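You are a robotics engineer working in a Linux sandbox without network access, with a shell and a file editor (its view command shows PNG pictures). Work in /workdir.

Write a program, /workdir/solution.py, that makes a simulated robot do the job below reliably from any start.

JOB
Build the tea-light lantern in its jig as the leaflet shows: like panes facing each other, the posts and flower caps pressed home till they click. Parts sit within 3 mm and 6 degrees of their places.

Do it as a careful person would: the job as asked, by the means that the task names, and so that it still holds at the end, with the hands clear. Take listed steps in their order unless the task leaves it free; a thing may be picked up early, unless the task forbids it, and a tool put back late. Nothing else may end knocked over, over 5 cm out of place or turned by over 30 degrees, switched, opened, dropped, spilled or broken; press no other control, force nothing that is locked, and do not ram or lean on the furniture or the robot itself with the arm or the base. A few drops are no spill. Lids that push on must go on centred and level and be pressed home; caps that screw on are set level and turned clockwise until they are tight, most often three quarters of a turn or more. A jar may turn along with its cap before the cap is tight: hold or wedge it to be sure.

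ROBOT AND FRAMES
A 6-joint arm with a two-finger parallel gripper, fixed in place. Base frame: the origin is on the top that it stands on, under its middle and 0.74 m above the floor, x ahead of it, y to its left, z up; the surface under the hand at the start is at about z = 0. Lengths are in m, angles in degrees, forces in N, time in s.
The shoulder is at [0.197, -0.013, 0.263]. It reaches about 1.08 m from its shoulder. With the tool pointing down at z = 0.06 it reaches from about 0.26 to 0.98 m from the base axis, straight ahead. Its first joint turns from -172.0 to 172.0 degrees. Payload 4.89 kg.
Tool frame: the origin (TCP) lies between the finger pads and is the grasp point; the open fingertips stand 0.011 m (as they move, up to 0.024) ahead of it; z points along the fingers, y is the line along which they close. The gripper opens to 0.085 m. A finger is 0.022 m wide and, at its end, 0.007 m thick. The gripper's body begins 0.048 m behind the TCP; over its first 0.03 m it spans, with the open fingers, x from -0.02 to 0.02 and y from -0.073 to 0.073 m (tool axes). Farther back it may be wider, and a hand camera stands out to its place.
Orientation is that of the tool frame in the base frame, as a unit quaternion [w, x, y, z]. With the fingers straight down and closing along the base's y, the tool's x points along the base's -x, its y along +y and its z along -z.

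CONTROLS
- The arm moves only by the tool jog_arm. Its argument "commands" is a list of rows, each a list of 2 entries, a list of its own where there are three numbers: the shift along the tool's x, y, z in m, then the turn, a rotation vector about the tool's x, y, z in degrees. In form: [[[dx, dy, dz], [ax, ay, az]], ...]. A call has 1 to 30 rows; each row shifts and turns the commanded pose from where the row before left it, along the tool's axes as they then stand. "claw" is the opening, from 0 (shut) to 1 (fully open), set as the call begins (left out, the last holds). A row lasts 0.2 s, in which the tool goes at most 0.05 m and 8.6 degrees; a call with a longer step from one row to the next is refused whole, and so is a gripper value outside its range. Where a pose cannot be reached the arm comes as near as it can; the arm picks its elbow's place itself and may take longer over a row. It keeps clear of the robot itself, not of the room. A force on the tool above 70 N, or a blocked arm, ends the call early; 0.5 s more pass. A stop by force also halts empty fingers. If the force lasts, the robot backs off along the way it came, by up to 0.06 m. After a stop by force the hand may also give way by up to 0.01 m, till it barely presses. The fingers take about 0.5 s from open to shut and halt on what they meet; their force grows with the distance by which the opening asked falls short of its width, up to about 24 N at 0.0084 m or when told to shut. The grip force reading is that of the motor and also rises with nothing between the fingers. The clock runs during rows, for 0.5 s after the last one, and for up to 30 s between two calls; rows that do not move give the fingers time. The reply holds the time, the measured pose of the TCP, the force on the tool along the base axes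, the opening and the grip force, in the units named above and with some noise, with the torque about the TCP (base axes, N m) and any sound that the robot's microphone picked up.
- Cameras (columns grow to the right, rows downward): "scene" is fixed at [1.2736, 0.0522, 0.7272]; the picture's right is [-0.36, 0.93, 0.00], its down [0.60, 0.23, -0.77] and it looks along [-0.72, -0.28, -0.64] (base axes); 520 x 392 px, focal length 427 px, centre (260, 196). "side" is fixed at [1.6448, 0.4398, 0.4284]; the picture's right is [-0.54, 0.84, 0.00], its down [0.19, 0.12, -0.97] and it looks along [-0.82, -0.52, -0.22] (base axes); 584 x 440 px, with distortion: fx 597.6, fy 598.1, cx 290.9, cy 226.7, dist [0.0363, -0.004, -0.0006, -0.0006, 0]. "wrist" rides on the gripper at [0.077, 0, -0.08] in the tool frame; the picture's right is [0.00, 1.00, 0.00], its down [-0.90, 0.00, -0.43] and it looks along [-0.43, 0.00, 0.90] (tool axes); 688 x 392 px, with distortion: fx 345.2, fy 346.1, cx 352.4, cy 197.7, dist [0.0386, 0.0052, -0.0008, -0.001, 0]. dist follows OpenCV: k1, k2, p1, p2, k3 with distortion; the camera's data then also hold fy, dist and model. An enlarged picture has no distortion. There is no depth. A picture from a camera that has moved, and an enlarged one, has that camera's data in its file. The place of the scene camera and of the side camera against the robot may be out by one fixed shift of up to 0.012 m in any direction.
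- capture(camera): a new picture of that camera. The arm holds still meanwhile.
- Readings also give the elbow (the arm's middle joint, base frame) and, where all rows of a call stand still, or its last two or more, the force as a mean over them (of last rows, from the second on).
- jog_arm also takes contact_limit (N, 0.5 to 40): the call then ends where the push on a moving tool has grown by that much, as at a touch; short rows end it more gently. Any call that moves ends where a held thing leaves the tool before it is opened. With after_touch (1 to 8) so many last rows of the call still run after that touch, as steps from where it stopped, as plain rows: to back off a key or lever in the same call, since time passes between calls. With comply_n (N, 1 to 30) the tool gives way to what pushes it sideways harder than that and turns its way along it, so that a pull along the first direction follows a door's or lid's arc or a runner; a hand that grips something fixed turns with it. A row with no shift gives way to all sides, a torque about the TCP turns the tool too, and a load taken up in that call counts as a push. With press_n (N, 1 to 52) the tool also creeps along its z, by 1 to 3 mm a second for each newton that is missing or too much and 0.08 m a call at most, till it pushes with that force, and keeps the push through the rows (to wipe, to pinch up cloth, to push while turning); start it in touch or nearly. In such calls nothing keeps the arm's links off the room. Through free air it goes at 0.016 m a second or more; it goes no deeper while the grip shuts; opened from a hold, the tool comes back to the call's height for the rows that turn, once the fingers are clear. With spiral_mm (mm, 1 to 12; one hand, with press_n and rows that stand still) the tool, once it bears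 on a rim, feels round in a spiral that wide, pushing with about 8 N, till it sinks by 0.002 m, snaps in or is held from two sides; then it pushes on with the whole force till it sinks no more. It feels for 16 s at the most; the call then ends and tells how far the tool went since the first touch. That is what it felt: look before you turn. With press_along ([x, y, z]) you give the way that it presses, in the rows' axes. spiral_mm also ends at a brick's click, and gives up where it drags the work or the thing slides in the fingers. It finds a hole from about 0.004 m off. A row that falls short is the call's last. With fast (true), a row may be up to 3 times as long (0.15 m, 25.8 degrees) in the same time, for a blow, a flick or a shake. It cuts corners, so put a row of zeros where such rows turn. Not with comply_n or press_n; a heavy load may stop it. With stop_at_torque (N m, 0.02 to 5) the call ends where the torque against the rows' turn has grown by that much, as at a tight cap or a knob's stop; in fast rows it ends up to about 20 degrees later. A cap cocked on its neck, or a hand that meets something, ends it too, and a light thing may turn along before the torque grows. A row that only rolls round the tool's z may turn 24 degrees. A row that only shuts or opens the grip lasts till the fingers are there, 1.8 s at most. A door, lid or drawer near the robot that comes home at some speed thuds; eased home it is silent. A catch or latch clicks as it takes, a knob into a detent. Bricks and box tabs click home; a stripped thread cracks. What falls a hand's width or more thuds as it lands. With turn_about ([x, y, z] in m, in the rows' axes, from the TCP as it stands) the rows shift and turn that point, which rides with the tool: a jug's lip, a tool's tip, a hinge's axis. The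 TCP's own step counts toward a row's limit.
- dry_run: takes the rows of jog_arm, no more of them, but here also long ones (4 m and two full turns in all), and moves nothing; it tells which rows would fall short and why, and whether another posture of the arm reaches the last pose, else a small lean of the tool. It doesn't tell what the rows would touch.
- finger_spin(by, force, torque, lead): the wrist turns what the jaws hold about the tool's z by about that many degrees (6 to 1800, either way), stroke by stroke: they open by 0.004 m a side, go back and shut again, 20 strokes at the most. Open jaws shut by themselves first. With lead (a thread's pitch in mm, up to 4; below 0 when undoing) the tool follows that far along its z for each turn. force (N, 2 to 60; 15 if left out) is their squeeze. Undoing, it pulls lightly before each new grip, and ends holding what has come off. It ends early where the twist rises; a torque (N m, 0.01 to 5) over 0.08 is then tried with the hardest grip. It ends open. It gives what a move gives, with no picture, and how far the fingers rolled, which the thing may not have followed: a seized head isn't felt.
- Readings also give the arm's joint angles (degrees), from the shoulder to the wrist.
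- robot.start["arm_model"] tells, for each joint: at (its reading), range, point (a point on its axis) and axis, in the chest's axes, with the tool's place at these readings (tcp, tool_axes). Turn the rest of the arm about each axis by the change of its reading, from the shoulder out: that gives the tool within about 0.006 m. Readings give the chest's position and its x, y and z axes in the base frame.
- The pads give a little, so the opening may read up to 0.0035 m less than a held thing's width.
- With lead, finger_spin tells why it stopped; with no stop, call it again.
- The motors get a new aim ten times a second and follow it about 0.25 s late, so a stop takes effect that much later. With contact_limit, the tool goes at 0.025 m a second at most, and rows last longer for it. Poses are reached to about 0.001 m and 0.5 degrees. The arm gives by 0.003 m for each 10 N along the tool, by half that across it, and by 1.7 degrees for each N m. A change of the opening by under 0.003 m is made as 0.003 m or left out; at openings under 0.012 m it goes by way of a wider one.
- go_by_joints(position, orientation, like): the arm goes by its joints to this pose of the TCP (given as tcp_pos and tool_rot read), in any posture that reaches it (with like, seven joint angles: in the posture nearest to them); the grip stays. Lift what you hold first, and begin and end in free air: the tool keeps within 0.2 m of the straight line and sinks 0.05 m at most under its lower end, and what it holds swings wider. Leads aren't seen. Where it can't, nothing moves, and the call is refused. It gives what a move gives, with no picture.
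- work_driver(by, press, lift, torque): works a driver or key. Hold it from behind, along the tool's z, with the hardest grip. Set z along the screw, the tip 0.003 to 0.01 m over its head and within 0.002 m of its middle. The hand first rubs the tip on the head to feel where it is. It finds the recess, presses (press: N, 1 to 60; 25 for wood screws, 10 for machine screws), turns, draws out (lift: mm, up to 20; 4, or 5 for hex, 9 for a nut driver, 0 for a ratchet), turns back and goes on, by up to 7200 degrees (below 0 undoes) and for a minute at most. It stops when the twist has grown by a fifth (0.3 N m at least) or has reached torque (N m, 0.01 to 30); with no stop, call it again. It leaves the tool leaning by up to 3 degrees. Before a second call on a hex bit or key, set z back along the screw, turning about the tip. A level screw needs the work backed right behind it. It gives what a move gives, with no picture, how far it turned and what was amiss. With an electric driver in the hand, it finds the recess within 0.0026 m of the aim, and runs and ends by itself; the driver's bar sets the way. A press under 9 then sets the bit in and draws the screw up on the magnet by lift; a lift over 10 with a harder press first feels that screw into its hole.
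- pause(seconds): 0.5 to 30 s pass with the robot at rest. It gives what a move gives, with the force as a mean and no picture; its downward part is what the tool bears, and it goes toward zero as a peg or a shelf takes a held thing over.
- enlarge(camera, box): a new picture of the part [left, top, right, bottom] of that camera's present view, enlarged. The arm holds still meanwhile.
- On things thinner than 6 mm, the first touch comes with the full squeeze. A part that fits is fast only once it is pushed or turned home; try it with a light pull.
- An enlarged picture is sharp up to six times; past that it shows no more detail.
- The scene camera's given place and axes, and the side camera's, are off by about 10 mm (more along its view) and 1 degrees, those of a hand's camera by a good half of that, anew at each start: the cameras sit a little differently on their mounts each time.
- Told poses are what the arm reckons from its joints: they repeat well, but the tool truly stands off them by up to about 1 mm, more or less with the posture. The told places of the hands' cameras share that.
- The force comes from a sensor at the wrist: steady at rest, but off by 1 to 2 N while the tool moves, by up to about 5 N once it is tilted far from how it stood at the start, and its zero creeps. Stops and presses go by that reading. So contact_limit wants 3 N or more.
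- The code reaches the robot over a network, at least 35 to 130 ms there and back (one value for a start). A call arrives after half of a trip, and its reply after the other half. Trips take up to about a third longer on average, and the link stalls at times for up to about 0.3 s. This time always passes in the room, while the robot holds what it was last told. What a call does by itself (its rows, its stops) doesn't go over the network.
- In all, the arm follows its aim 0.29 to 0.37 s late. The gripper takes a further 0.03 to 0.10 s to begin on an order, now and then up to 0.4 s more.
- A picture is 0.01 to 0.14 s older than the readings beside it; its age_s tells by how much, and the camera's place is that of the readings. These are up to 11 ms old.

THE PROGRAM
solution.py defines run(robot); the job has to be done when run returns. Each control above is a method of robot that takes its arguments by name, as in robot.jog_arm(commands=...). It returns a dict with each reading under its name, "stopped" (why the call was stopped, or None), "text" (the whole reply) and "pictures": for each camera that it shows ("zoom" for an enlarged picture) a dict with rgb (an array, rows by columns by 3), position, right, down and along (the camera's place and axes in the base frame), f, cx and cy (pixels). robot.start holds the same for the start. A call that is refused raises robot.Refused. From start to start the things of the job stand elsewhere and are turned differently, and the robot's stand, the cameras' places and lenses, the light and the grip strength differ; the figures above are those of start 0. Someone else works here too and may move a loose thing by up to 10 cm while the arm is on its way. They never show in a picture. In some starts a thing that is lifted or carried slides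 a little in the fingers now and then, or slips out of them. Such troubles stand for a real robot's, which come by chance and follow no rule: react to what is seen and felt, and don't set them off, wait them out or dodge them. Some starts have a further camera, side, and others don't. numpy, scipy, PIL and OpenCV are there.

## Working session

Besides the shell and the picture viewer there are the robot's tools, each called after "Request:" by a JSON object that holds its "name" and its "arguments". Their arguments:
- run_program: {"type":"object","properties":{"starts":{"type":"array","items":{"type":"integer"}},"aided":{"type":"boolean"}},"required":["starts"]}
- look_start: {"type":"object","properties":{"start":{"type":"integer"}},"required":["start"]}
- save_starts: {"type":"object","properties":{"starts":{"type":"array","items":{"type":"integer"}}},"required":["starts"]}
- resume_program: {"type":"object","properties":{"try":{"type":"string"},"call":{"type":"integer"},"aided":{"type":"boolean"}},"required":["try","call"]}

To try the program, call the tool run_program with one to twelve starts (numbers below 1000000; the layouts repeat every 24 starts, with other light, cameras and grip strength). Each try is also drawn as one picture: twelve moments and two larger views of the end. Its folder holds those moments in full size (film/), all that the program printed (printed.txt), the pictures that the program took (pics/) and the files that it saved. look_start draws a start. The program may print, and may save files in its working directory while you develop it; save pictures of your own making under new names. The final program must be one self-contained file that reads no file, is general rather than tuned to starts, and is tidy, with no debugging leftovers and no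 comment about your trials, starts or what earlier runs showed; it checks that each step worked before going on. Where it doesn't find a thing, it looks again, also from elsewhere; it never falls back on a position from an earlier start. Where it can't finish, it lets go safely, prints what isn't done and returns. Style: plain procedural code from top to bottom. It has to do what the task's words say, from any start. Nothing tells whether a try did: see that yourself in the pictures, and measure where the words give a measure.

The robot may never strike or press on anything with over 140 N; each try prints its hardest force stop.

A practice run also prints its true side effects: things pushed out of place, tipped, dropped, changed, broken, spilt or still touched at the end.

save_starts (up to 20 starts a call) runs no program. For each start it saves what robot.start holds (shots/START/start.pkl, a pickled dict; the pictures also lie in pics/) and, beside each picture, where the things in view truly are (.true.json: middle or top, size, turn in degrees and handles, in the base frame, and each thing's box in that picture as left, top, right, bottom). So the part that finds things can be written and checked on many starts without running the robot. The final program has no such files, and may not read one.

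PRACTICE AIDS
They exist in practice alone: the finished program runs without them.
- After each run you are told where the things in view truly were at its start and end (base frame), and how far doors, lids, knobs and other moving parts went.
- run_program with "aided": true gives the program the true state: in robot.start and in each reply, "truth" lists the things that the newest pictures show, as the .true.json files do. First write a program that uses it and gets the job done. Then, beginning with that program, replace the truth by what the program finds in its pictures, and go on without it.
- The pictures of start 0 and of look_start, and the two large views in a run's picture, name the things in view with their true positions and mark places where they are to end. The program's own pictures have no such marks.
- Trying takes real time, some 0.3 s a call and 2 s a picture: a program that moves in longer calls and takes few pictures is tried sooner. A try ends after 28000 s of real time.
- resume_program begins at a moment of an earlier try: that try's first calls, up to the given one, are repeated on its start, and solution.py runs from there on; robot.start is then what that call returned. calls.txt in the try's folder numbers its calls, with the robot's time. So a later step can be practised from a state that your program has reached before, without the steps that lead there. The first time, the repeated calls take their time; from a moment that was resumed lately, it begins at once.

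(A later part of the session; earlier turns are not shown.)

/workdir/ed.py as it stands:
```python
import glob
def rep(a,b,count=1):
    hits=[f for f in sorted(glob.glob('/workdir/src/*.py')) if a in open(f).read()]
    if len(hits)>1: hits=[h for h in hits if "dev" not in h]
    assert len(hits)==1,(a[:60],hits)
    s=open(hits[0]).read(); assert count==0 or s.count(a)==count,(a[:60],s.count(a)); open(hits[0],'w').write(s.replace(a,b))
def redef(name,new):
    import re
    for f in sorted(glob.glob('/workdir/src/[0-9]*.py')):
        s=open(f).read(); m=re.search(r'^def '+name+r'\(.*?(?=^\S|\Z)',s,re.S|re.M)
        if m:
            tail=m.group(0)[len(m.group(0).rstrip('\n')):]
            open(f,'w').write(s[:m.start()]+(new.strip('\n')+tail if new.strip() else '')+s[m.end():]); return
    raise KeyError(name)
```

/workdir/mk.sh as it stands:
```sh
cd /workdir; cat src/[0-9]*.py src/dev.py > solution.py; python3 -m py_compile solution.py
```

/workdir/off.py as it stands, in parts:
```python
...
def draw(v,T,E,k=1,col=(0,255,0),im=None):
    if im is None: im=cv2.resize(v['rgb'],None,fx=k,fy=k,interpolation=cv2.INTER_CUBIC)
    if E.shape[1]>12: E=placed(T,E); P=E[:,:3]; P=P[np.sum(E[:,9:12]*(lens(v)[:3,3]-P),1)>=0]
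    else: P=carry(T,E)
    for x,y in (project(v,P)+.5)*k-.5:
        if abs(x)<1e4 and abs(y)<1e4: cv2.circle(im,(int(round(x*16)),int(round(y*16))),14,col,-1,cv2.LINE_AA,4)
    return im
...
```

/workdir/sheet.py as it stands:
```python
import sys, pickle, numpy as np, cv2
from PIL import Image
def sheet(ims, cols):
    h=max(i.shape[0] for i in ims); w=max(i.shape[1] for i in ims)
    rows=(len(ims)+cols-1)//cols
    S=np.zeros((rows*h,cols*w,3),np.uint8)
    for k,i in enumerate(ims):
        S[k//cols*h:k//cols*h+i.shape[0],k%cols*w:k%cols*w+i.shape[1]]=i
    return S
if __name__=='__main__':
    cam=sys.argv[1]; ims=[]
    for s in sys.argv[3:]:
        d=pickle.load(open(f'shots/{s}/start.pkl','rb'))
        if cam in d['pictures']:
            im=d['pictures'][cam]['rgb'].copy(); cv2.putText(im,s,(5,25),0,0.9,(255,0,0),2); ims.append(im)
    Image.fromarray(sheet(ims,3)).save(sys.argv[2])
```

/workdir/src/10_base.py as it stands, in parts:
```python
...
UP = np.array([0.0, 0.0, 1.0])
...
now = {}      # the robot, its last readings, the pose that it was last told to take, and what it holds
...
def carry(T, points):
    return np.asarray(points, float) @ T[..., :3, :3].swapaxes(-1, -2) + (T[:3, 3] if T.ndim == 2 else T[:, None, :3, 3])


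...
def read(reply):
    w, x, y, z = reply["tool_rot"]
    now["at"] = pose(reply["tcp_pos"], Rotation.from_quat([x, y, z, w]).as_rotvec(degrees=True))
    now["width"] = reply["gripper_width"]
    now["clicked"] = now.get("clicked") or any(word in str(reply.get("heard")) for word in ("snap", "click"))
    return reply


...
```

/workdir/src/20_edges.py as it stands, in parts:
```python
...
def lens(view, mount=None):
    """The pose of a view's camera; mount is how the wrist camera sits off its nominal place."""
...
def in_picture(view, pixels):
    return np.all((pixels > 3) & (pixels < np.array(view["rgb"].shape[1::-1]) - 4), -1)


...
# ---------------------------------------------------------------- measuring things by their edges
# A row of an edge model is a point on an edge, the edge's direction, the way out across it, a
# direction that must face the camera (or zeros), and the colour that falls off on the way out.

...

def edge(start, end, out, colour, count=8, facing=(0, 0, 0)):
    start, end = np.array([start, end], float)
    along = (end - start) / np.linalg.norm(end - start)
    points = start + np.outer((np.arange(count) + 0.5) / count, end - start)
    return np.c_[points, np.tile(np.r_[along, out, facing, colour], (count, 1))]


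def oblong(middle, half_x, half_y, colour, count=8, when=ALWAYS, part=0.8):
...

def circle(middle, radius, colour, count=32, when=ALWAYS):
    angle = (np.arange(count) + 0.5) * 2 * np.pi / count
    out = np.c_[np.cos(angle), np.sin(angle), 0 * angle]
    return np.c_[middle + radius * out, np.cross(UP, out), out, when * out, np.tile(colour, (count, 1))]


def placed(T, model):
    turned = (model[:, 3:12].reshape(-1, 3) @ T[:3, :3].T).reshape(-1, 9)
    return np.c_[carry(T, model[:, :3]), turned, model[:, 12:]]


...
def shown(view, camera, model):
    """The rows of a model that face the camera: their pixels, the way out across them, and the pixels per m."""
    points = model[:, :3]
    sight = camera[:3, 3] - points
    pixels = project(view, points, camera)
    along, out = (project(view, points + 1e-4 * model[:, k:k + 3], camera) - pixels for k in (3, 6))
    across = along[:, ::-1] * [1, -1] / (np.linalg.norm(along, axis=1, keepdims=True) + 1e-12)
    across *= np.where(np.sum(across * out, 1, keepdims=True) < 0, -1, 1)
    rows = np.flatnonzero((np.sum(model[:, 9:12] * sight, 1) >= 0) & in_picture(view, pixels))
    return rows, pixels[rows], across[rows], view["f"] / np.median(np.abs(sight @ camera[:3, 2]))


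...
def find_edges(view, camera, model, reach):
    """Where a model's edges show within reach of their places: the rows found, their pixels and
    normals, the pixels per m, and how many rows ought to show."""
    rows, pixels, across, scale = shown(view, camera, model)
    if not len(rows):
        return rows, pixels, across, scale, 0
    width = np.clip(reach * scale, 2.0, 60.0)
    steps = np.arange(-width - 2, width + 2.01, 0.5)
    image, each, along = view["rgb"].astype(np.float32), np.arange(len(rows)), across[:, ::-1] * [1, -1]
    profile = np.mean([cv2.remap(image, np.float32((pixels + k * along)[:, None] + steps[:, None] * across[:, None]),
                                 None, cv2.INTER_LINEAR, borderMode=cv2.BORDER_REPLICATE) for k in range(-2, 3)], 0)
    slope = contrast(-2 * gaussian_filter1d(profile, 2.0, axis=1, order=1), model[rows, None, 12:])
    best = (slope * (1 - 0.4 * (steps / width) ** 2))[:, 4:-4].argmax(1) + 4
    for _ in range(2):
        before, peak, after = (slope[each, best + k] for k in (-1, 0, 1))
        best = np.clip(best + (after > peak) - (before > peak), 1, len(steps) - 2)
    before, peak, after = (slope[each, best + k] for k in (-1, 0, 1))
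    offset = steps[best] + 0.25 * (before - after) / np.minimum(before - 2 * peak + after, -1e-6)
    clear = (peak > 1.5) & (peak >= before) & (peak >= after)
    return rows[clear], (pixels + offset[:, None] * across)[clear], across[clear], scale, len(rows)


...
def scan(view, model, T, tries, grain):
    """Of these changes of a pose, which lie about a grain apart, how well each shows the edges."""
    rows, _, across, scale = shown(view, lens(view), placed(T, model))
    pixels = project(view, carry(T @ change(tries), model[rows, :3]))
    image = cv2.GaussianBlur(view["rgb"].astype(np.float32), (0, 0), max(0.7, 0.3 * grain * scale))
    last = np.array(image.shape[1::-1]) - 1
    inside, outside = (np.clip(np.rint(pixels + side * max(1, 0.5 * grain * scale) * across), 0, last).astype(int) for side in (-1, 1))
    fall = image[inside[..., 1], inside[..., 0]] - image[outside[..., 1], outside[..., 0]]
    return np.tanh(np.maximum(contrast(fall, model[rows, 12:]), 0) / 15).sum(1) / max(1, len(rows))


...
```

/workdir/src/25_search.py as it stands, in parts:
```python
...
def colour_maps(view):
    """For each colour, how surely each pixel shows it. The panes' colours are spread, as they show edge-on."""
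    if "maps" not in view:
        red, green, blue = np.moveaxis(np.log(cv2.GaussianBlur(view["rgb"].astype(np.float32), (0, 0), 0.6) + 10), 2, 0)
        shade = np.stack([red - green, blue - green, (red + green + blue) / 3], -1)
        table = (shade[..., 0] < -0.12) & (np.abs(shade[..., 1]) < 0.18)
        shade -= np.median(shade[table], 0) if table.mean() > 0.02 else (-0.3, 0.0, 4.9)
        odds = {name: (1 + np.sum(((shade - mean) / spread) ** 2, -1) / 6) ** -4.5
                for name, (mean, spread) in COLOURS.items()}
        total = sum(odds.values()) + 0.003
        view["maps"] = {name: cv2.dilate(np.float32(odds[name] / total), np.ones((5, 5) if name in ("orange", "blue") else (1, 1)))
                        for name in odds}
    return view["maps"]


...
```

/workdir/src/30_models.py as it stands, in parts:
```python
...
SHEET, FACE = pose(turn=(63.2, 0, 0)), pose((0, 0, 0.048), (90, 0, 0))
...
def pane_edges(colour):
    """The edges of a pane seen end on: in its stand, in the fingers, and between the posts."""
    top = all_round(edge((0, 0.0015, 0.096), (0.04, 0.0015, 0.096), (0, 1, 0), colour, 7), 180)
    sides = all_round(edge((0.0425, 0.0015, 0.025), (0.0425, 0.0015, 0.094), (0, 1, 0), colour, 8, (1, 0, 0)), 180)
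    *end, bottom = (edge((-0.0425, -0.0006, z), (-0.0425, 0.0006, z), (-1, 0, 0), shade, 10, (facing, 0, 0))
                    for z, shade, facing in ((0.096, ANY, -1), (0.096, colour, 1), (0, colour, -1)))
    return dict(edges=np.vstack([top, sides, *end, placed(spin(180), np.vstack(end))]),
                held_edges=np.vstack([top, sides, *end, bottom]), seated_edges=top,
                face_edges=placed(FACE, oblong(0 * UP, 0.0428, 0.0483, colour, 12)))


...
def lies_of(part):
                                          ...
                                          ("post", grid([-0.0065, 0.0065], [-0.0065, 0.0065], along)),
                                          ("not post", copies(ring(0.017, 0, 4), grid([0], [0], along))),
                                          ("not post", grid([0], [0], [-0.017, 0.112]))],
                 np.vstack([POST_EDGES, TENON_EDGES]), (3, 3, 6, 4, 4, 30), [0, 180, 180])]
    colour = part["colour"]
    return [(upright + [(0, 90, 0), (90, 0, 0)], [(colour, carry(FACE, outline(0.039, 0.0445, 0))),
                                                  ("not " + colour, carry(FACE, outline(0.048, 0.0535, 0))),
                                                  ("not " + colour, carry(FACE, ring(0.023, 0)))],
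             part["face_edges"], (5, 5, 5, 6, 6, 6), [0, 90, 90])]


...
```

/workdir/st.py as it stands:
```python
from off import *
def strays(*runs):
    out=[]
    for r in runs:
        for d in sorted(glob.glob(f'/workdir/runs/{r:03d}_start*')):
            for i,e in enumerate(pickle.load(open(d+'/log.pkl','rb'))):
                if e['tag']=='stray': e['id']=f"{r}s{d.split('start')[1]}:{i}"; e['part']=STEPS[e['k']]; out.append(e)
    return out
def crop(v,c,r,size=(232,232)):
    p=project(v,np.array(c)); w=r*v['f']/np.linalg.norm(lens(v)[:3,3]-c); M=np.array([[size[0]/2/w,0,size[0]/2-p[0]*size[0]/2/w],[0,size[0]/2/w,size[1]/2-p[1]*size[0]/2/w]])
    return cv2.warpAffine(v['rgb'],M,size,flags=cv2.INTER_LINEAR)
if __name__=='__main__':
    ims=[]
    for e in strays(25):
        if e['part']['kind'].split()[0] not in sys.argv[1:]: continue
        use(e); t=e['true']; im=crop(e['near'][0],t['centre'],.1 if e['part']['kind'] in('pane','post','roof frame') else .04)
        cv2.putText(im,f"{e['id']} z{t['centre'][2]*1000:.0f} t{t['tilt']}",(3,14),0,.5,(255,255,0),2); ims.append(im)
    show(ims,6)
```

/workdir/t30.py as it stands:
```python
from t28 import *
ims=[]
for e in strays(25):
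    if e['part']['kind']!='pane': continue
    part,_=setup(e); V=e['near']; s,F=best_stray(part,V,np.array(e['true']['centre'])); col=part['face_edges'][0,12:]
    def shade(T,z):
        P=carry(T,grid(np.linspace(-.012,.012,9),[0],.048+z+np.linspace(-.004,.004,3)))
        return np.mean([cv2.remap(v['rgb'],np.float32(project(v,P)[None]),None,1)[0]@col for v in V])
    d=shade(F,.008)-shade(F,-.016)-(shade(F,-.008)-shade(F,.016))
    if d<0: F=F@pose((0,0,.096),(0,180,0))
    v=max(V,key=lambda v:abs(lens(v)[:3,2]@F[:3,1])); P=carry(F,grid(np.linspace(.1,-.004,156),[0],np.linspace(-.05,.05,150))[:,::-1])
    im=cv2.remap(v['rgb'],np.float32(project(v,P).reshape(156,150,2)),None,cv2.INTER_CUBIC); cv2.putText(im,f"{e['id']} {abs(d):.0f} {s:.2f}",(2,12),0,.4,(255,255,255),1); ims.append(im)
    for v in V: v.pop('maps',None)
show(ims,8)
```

View /workdir/pics/a.png

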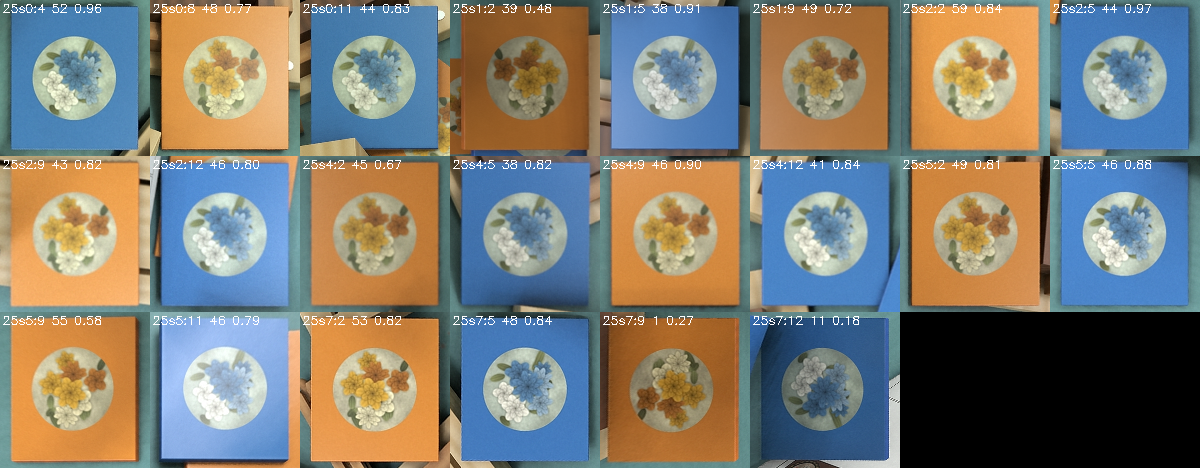

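```bash
cd /workdir && cp -r src src_v2 && cat > e11.py <<'EOF'
from ed import *
# --- edge rows get a direction that has to face away
rep('''# A row of an edge model is a point on an edge, the edge's direction, the way out across it, a
# direction that must face the camera (or zeros), and the colour that falls off on the way out.''','''# A row of an edge model is a point on an edge, the edge's direction, the way out across it, two
# directions that must face the camera (or zeros), and the colour that falls off on the way out.''')
rep('''def edge(start, end, out, colour, count=8, facing=(0, 0, 0)):''','''def edge(start, end, out, colour, count=8, facing=(0, 0, 0), also_facing=(0, 0, 0)):''')
rep('np.r_[along, out, facing, colour]','np.r_[along, out, facing, also_facing, colour]')
rep('out, when * out, np.tile(colour','out, when * out, 0 * out, np.tile(colour')
rep('''    turned = (model[:, 3:12].reshape(-1, 3) @ T[:3, :3].T).reshape(-1, 9)
    return np.c_[carry(T, model[:, :3]), turned, model[:, 12:]]''','''    turned = (model[:, 3:15].reshape(-1, 3) @ T[:3, :3].T).reshape(-1, 12)
    return np.c_[carry(T, model[:, :3]), turned, model[:, 15:]]''')
rep('''    rows = np.flatnonzero((np.sum(model[:, 9:12] * sight, 1) >= 0) & in_picture(view, pixels))''','''    facing = np.minimum(np.sum(model[:, 9:12] * sight, 1), np.sum(model[:, 12:15] * sight, 1)) >= 0
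    rows = np.flatnonzero(facing & in_picture(view, pixels))''')
rep('model[rows, None, 12:]','model[rows, None, 15:]')
rep('model[rows, 12:]','model[rows, 15:]')
rep('''def circle(middle''','''def box_outline(middle, halves, colour):
    """The edges of a box where a face that is seen meets one that is hidden."""
    rows, faces = [], np.vstack([np.eye(3), -np.eye(3)])
    for seen in faces:
        for hidden in faces:
            centre, reach = middle + (seen + hidden) * halves, 0.85 * np.cross(seen, hidden) * halves
            if np.linalg.norm(reach) > 0.01:
                rows.append(edge(centre - reach, centre + reach, hidden, colour, 12, seen, -hidden))
    return np.vstack(rows)


def circle(middle''')
rep('face_edges=placed(FACE, oblong(0 * UP, 0.0428, 0.0483, colour, 12)))','outline=box_outline(0.048 * UP, (0.0425, 0.0015, 0.048), colour))')
rep('part["face_edges"]','part["outline"]')
rep('''        shade -= np.median(shade[table], 0) if table.mean() > 0.02 else (-0.3, 0.0, 4.9)''','''        if table.mean() > 0.02:
            now["table"] = np.median(shade[table], 0)
        shade -= now.get("table", (-0.3, 0.0, 4.9))''')
s=open('off.py').read().replace("P=P[np.sum(E[:,9:12]*(lens(v)[:3,3]-P),1)>=0]","P=P[(np.sum(E[:,9:12]*(lens(v)[:3,3]-P),1)>=0)&((np.sum(E[:,12:15]*(lens(v)[:3,3]-P),1)>=0)|(E.shape[1]==15))]"); open('off.py','w').write(s)
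EOF
python3 e11.py; sed -i "s/part\['face_edges'\]\[0,12:\]/part['outline'][0,15:]/" t30.py; (python3 t28.py pane cap > /tmp/a.txt 2>&1 &) ; python3 t30.py; sleep 100; cat /tmp/a.txt
```

```text
25s1:0  cap   t0   off19 | 0.30 d197.8 t  7 off0 | 0.81 d 0.3 t  0 2s
25s2:0  cap   t180 off7 | 0.34 d 2.4 t166 off0 | 0.64 d 0.9 t178 2s
25s2:2  pane  t90  off27 | 0.22 d166.7 t 19 off0 | 0.86 d 0.2 t 90 1s
25s4:2  pane  t90  off24 | 0.20 d150.6 t 90 off0 | 0.77 d 0.3 t 89 2s
25s4:7  cap   t180 off9 | 0.59 d30.1 t  4 off0 | 0.81 d30.5 t  0 2s
25s4:12 pane  t84  off3 | 0.65 d100.0 t 92 off0 | 0.87 d 1.3 t 83 2s
25s5:7  cap   t139 off33 | 0.07 d247.9 t120 off0 | 0.63 d 0.8 t139 2s
```

```bash
cd /workdir && bash mk.sh && wc -l src/*.py && cat src/10_base.py src/20_edges.py
```

```text
  138 src/10_base.py
  213 src/20_edges.py
  115 src/25_search.py
  170 src/30_models.py
  157 src/40_plan.py
  112 src/50_look.py
  202 src/60_job.py
   77 src/dev.py
 1184 total
"""Build the tea-light lantern: cup, tea light, posts, panes, roof frame and flower caps.

Things are found by their colours, measured by their edges with the wrist camera, measured again
in the hand, set in by feel, and looked at once more. Lengths are in m, angles in degrees.
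"""
import cv2
import numpy as np
from scipy.ndimage import gaussian_filter1d
from scipy.optimize import least_squares
from scipy.spatial.transform import Rotation

UP = np.array([0.0, 0.0, 1.0])

# The arm: first joint's axis, shoulder height, link lengths and wrist offsets.
AXIS, SHOULDER_Z = np.array([0.06, 0.0, 0.0]), 0.263
UPPER_ARM, FOREARM, SIDE_OFFSET, WRIST_LINK, TOOL_LENGTH = 0.425, 0.392, 0.134, 0.100, 0.242
FULL_OPENING = 0.0852

# Its base plate and its mast as boxes: a point, half length, half width, bottom and top.
BODY = [((0, -0.035, 0), (0.152, 0.185, 0, 0.098)), ((-0.1, -0.18, 0), (0.036, 0.036, 0, 1.5))]

# The wrist camera's nominal place, and its right, down and along axes, in the tool frame.
LENS_AT = np.array([0.077, 0.0, -0.079])
LENS_AXES = Rotation.from_matrix(np.array([[0, 1, 0], [-0.9028, 0, -0.43], [-0.43, 0, 0.9028]]).T).as_matrix()

now = {}      # the robot, its last readings, the pose that it was last told to take, and what it holds
known = {}    # the poses of the things that have been found
seen_in = {}  # the wrist picture in which each of them was last found
waiting = {}  # for each kind of part, the places in its stand that are still filled
built = []    # the parts that are set in


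class Trouble(Exception):
    """A step has not worked."""


# ---------------------------------------------------------------- poses (4 x 4 matrices)

def pose(position=(0, 0, 0), turn=(0, 0, 0)):
    """The pose at a position with a rotation vector; of several rows, as many poses."""
    T = np.zeros(np.broadcast(position, turn).shape[:-1] + (4, 4))
    T[..., :3, :3], T[..., :3, 3], T[..., 3, 3] = Rotation.from_rotvec(turn, degrees=True).as_matrix(), position, 1
    return T


def spin(yaw):
    return pose(turn=yaw * UP)


def shifted(T, shift):
    moved = T.copy()
    moved[:3, 3] += shift
    return moved


def raised(T, height):
    return shifted(T, height * UP)


def inverse(T):
    return np.linalg.inv(T)


def carry(T, points):
    return np.asarray(points, float) @ T[..., :3, :3].swapaxes(-1, -2) + (T[:3, 3] if T.ndim == 2 else T[:, None, :3, 3])


def turn_of(T):
    return Rotation.from_matrix(T[:3, :3]).as_rotvec(degrees=True)


def gap(A, B):
    return np.linalg.norm(A[:3, 3] - B[:3, 3])


def angle_between(A, B):
    return np.linalg.norm(turn_of(inverse(A) @ B))


def wrap(angle):
    return (angle + 180) % 360 - 180


def hand(position, heading, tilt=0.0):
    """Fingers down, the camera facing the heading, then the fingertips swung that way by tilt."""
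    return pose(position, heading * UP) @ pose(turn=(0, 180 - tilt, 0))


def grid(*axes):
    return np.stack(np.meshgrid(*axes, indexing="ij"), -1).reshape(-1, len(axes)).astype(float)


def copies(points, places):
    return (np.reshape(places, (-1, 1, 3)) + points).reshape(-1, 3)


# ---------------------------------------------------------------- moving the tool

def read(reply):
    w, x, y, z = reply["tool_rot"]
    now["at"] = pose(reply["tcp_pos"], Rotation.from_quat([x, y, z, w]).as_rotvec(degrees=True))
    now["width"] = reply["gripper_width"]
    now["clicked"] = now.get("clicked") or any(word in str(reply.get("heard")) for word in ("snap", "click"))
    return reply


def line(A, B, step=0.045):
    turn = turn_of(inverse(A) @ B)
    count = int(max(1, np.ceil(gap(A, B) / step), np.ceil(np.linalg.norm(turn) / 8.3)))
    return [shifted(A @ pose(turn=turn * k), (B - A)[:3, 3] * k) for k in np.arange(1, count + 1) / count]


def move(*poses, step=0.045, rest=0, opening=None, **options):
    """Take the tool through these poses, then stand still for some rows. Tells if it was stopped."""
    rows, last = [], now["aim"]
    for goal in poses:
        for T in line(last, goal, step):
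            change, last = inverse(last) @ T, T
            rows.append([change[:3, 3].tolist(), turn_of(change).tolist()])
    rows += [[[0, 0, 0], [0, 0, 0]]] * rest
    if opening is not None:
        options["claw"] = min(1.0, opening / FULL_OPENING)
    for first in range(0, len(rows), 30):
        stopped = read(now["robot"].jog_arm(commands=rows[first:first + 30], **options))["stopped"]
        if stopped:
            break
    on_aim = not stopped and gap(last, now["at"]) < 0.0008 and angle_between(last, now["at"]) < 0.5
    now["aim"] = last if on_aim else now["at"]
    if now["load"] and opening is None and ("left the tool" in str(stopped) or now["width"] < 0.001):
        now["load"] = None
        raise Trouble("the part slipped out of the fingers")
    return bool(stopped)


def fingertip(opening):
    """How far the fingertips stand ahead of the TCP at an opening."""
    return np.interp(opening, [0, 0.02, 0.032, 0.047, 0.06, 0.072, 0.085],
                     [0.0238, 0.0237, 0.023, 0.0215, 0.019, 0.016, 0.011])


# ---------------------------------------------------------------- pictures

def view_of(picture, tool=None):
    """A picture with its camera's told pose; for the wrist camera, with the tool's pose too."""
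    view = dict(picture, told=pose(picture["position"]))
    view["told"][:3, :3] = Rotation.from_matrix(np.c_[picture["right"], picture["down"], picture["along"]]).as_matrix()
    if tool is not None:
        view["tool"] = pose(tool[:3, 3])
        view["tool"][:3, :3] = view["told"][:3, :3] @ LENS_AXES.T
    return view


def lens(view, mount=None):
    """The pose of a view's camera; mount is how the wrist camera sits off its nominal place."""
    if "tool" not in view:
        return view["told"]
    T = pose(LENS_AT)
    T[:3, :3] = LENS_AXES
    return view["tool"] @ T @ (now["mount"] if mount is None else mount)


def project(view, points, camera=None):
    d = carry(inverse(lens(view) if camera is None else camera), points)
    depth = np.maximum(d[..., 2], 1e-3)
    x, y = d[..., 0] / depth, d[..., 1] / depth
    if "dist" in view:
        k1, k2, p1, p2, k3 = view["dist"]
        r = np.minimum(x * x + y * y, 4.0)
        g = 1 + r * (k1 + r * (k2 + r * k3))
        x, y = x * g + 2 * p1 * x * y + p2 * (r + 2 * x * x), y * g + p1 * (r + 2 * y * y) + 2 * p2 * x * y
    return np.stack([view["f"] * x + view["cx"] - 0.5, view.get("fy", view["f"]) * y + view["cy"] - 0.5], -1)


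def in_picture(view, pixels):
    return np.all((pixels > 3) & (pixels < np.array(view["rgb"].shape[1::-1]) - 4), -1)


def snap(around=None, margin=0.008):
    """A wrist picture, enlarged round these points if any are given."""
    robot = now["robot"]
    if around is not None:
        frame = dict(now["frame"], tool=now["at"])
        pixels = project(frame, around)
        pad = margin * frame["f"] / np.linalg.norm(np.mean(around, 0) - lens(frame)[:3, 3])
        size = np.array(frame["rgb"].shape[1::-1], float)
        low, high = pixels.min(0) - pad, pixels.max(0) + pad
        half = size * np.clip(((high - low) / size).max(), 1 / 6, 1) / 2
        if half[0] < 0.45 * size[0]:
            middle = np.clip((low + high) / 2, half + 0.01, size - half - 0.01)
            reply = robot.enlarge(camera="wrist", box=[*(middle - half).tolist(), *(middle + half).tolist()])
            return view_of(reply["pictures"]["zoom"], now["at"])
    now["frame"] = robot.capture(camera="wrist")["pictures"]["wrist"]
    return view_of(now["frame"], now["at"])


# ---------------------------------------------------------------- measuring things by their edges
# A row of an edge model is a point on an edge, the edge's direction, the way out across it, two
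# directions that must face the camera (or zeros), and the colour that falls off on the way out.

BRIGHT, WARM, YELLOW, ANY = np.array([[0.4, 0.4, 0.2], [1.0, -0.6, -0.4], [0.4, 0.6, -0.7], [0, 0, 0]])
PINK, ORANGE, BLUE = np.array([[1.0, -1.0, 0.0], [0.8, -0.5, -0.6], [-0.6, -0.3, 0.9]])
ALWAYS, SIDE_SEEN, SIDE_HIDDEN = 0, 1, -1


def edge(start, end, out, colour, count=8, facing=(0, 0, 0), also_facing=(0, 0, 0)):
    start, end = np.array([start, end], float)
    along = (end - start) / np.linalg.norm(end - start)
    points = start + np.outer((np.arange(count) + 0.5) / count, end - start)
    return np.c_[points, np.tile(np.r_[along, out, facing, also_facing, colour], (count, 1))]


def oblong(middle, half_x, half_y, colour, count=8, when=ALWAYS, part=0.8):
    rows = []
    for out in np.array([[1, 0, 0], [0, 1, 0], [-1, 0, 0], [0, -1, 0]]):
        centre = middle + out * [half_x, half_y, 0]
        reach = np.cross(UP, out) * [half_x, half_y, 0] * part
        rows.append(edge(centre - reach, centre + reach, out, colour, count, when * out))
    return np.vstack(rows)


def box_outline(middle, halves, colour):
    """The edges of a box where a face that is seen meets one that is hidden."""
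    rows, faces = [], np.vstack([np.eye(3), -np.eye(3)])
    for seen in faces:
        for hidden in faces:
            centre, reach = middle + (seen + hidden) * halves, 0.85 * np.cross(seen, hidden) * halves
            if np.linalg.norm(reach) > 0.01:
                rows.append(edge(centre - reach, centre + reach, hidden, colour, 12, seen, -hidden))
    return np.vstack(rows)


def circle(middle, radius, colour, count=32, when=ALWAYS):
    angle = (np.arange(count) + 0.5) * 2 * np.pi / count
    out = np.c_[np.cos(angle), np.sin(angle), 0 * angle]
    return np.c_[middle + radius * out, np.cross(UP, out), out, when * out, 0 * out, np.tile(colour, (count, 1))]


def placed(T, model):
    turned = (model[:, 3:15].reshape(-1, 3) @ T[:3, :3].T).reshape(-1, 12)
    return np.c_[carry(T, model[:, :3]), turned, model[:, 15:]]


def all_round(model, turn=90):
    both = np.vstack([model, placed(np.diag([1.0, -1, 1, 1]), model)])
    return np.vstack([placed(spin(yaw), both) for yaw in range(0, 360, turn)])


def shown(view, camera, model):
    """The rows of a model that face the camera: their pixels, the way out across them, and the pixels per m."""
    points = model[:, :3]
    sight = camera[:3, 3] - points
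    pixels = project(view, points, camera)
    along, out = (project(view, points + 1e-4 * model[:, k:k + 3], camera) - pixels for k in (3, 6))
    across = along[:, ::-1] * [1, -1] / (np.linalg.norm(along, axis=1, keepdims=True) + 1e-12)
    across *= np.where(np.sum(across * out, 1, keepdims=True) < 0, -1, 1)
    facing = np.minimum(np.sum(model[:, 9:12] * sight, 1), np.sum(model[:, 12:15] * sight, 1)) >= 0
    rows = np.flatnonzero(facing & in_picture(view, pixels))
    return rows, pixels[rows], across[rows], view["f"] / np.median(np.abs(sight @ camera[:3, 2]))


def contrast(fall, colours):
    """How strongly falls of red, green and blue (last axis) show edges of these colours."""
    return np.where(colours.any(-1), np.sum(fall * colours, -1), 0.6 * np.linalg.norm(fall, axis=-1))


def find_edges(view, camera, model, reach):
    """Where a model's edges show within reach of their places: the rows found, their pixels and
    normals, the pixels per m, and how many rows ought to show."""
    rows, pixels, across, scale = shown(view, camera, model)
    if not len(rows):
        return rows, pixels, across, scale, 0
    width = np.clip(reach * scale, 2.0, 60.0)
    steps = np.arange(-width - 2, width + 2.01, 0.5)
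    image, each, along = view["rgb"].astype(np.float32), np.arange(len(rows)), across[:, ::-1] * [1, -1]
    profile = np.mean([cv2.remap(image, np.float32((pixels + k * along)[:, None] + steps[:, None] * across[:, None]),
                                 None, cv2.INTER_LINEAR, borderMode=cv2.BORDER_REPLICATE) for k in range(-2, 3)], 0)
    slope = contrast(-2 * gaussian_filter1d(profile, 2.0, axis=1, order=1), model[rows, None, 15:])
    best = (slope * (1 - 0.4 * (steps / width) ** 2))[:, 4:-4].argmax(1) + 4
    for _ in range(2):
        before, peak, after = (slope[each, best + k] for k in (-1, 0, 1))
        best = np.clip(best + (after > peak) - (before > peak), 1, len(steps) - 2)
    before, peak, after = (slope[each, best + k] for k in (-1, 0, 1))
    offset = steps[best] + 0.25 * (before - after) / np.minimum(before - 2 * peak + after, -1e-6)
    clear = (peak > 1.5) & (peak >= before) & (peak >= after)
    return rows[clear], (pixels + offset[:, None] * across)[clear], across[clear], scale, len(rows)


def change(values):
    """The pose of three shifts in mm and three turns."""
    return pose(values[..., :3] / 1000, values[..., 3:6])


def scan(view, model, T, tries, grain):
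    """Of these changes of a pose, which lie about a grain apart, how well each shows the edges."""
    rows, _, across, scale = shown(view, lens(view), placed(T, model))
    pixels = project(view, carry(T @ change(tries), model[rows, :3]))
    image = cv2.GaussianBlur(view["rgb"].astype(np.float32), (0, 0), max(0.7, 0.3 * grain * scale))
    last = np.array(image.shape[1::-1]) - 1
    inside, outside = (np.clip(np.rint(pixels + side * max(1, 0.5 * grain * scale) * across), 0, last).astype(int) for side in (-1, 1))
    fall = image[inside[..., 1], inside[..., 0]] - image[outside[..., 1], outside[..., 0]]
    return np.tanh(np.maximum(contrast(fall, model[rows, 15:]), 0) / 15).sum(1) / max(1, len(rows))


def rough_fits(views, model, T, spans):
    """For each view, the change of a pose within these spans at which the edges show best, and its grain.
    The views have to agree unless the mount is in doubt too."""
    levers = [np.linalg.norm(np.delete(model[:, :3], axis, 1), axis=1).max() for axis in range(3)]
    for grain in np.arange(0.001, 0.01, 0.0005):
        steps = np.r_[[1000 * grain] * 3, np.degrees(grain / np.array(levers))]
        if np.prod(2 * (spans[:6] // steps) + 1) < 6000:
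            break
    tries = grid(*(step * np.arange(-(span // step), span // step + 1) for span, step in zip(spans, steps)))
    evidence = np.array([scan(view, model, T, tries, grain) for view in views])
    if len(spans) == 6:
        evidence[:] = evidence.mean(0)
    return tries[np.argmax(evidence - 0.015 * np.sum((tries / np.maximum(spans[:6], 1e-6)) ** 2, 1), 1)], grain


def fit(views, model, T, spans):
    """Lay an edge model on the views. spans are how far its pose may be off along (mm) and about its
    own axes; six more of them fit the wrist camera's mount too. Gives the pose, the share of the
    edges that lie where it puts them, and the mount."""
    spans = np.array(spans, float)
    starts, grain = rough_fits(views, model, T, spans)
    values, free = np.r_[np.mean(starts, 0), np.zeros(6)], np.flatnonzero(spans)

    def varied(trial):
        values[free] = trial
        return T @ change(values[:6]), now["mount"] @ change(values[6:])

    def misses(trial):
        moved, mount = varied(trial)
        parts = [np.sum((project(view, carry(moved, model[rows, :3]), lens(view, mount)) - pixels) * across, 1) / scale * 1000
                 for view, (rows, pixels, across, scale, _) in zip(views, found)]
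        return np.concatenate(parts + [np.repeat(0.1 * trial / spans[free], 50)])

    guesses, mount = [T @ change(start) for start in starts], now["mount"]
    for reach in np.geomspace(1.3 * grain, 0.0007, 3):
        found = [find_edges(view, lens(view, mount), placed(guess, model), reach) for view, guess in zip(views, guesses)]
        if sum(len(rows) for rows, *_ in found) < 8:
            return T, 0.0, now["mount"]
        result = least_squares(misses, values[free], loss="cauchy", f_scale=200 * reach, xtol=1e-3, ftol=1e-4)
        moved, mount = varied(result.x)
        guesses = [moved] * len(views)
    limit = np.concatenate([np.full(len(rows), max(0.25 * min(2, len(views)), 600 / scale)) for rows, _, _, scale, _ in found])
    return moved, np.sum(np.abs(result.fun[:len(limit)]) < limit) / sum(count for *_, count in found), mount


def measure(model, T, spans):
    """Take a close picture and lay a model on it: its pose, and the share of its edges that show."""
    return fit([snap(carry(T, model[:, :3]), 0.003 + max(spans[:3]) / 1000)], model, T, spans)[:2]
```

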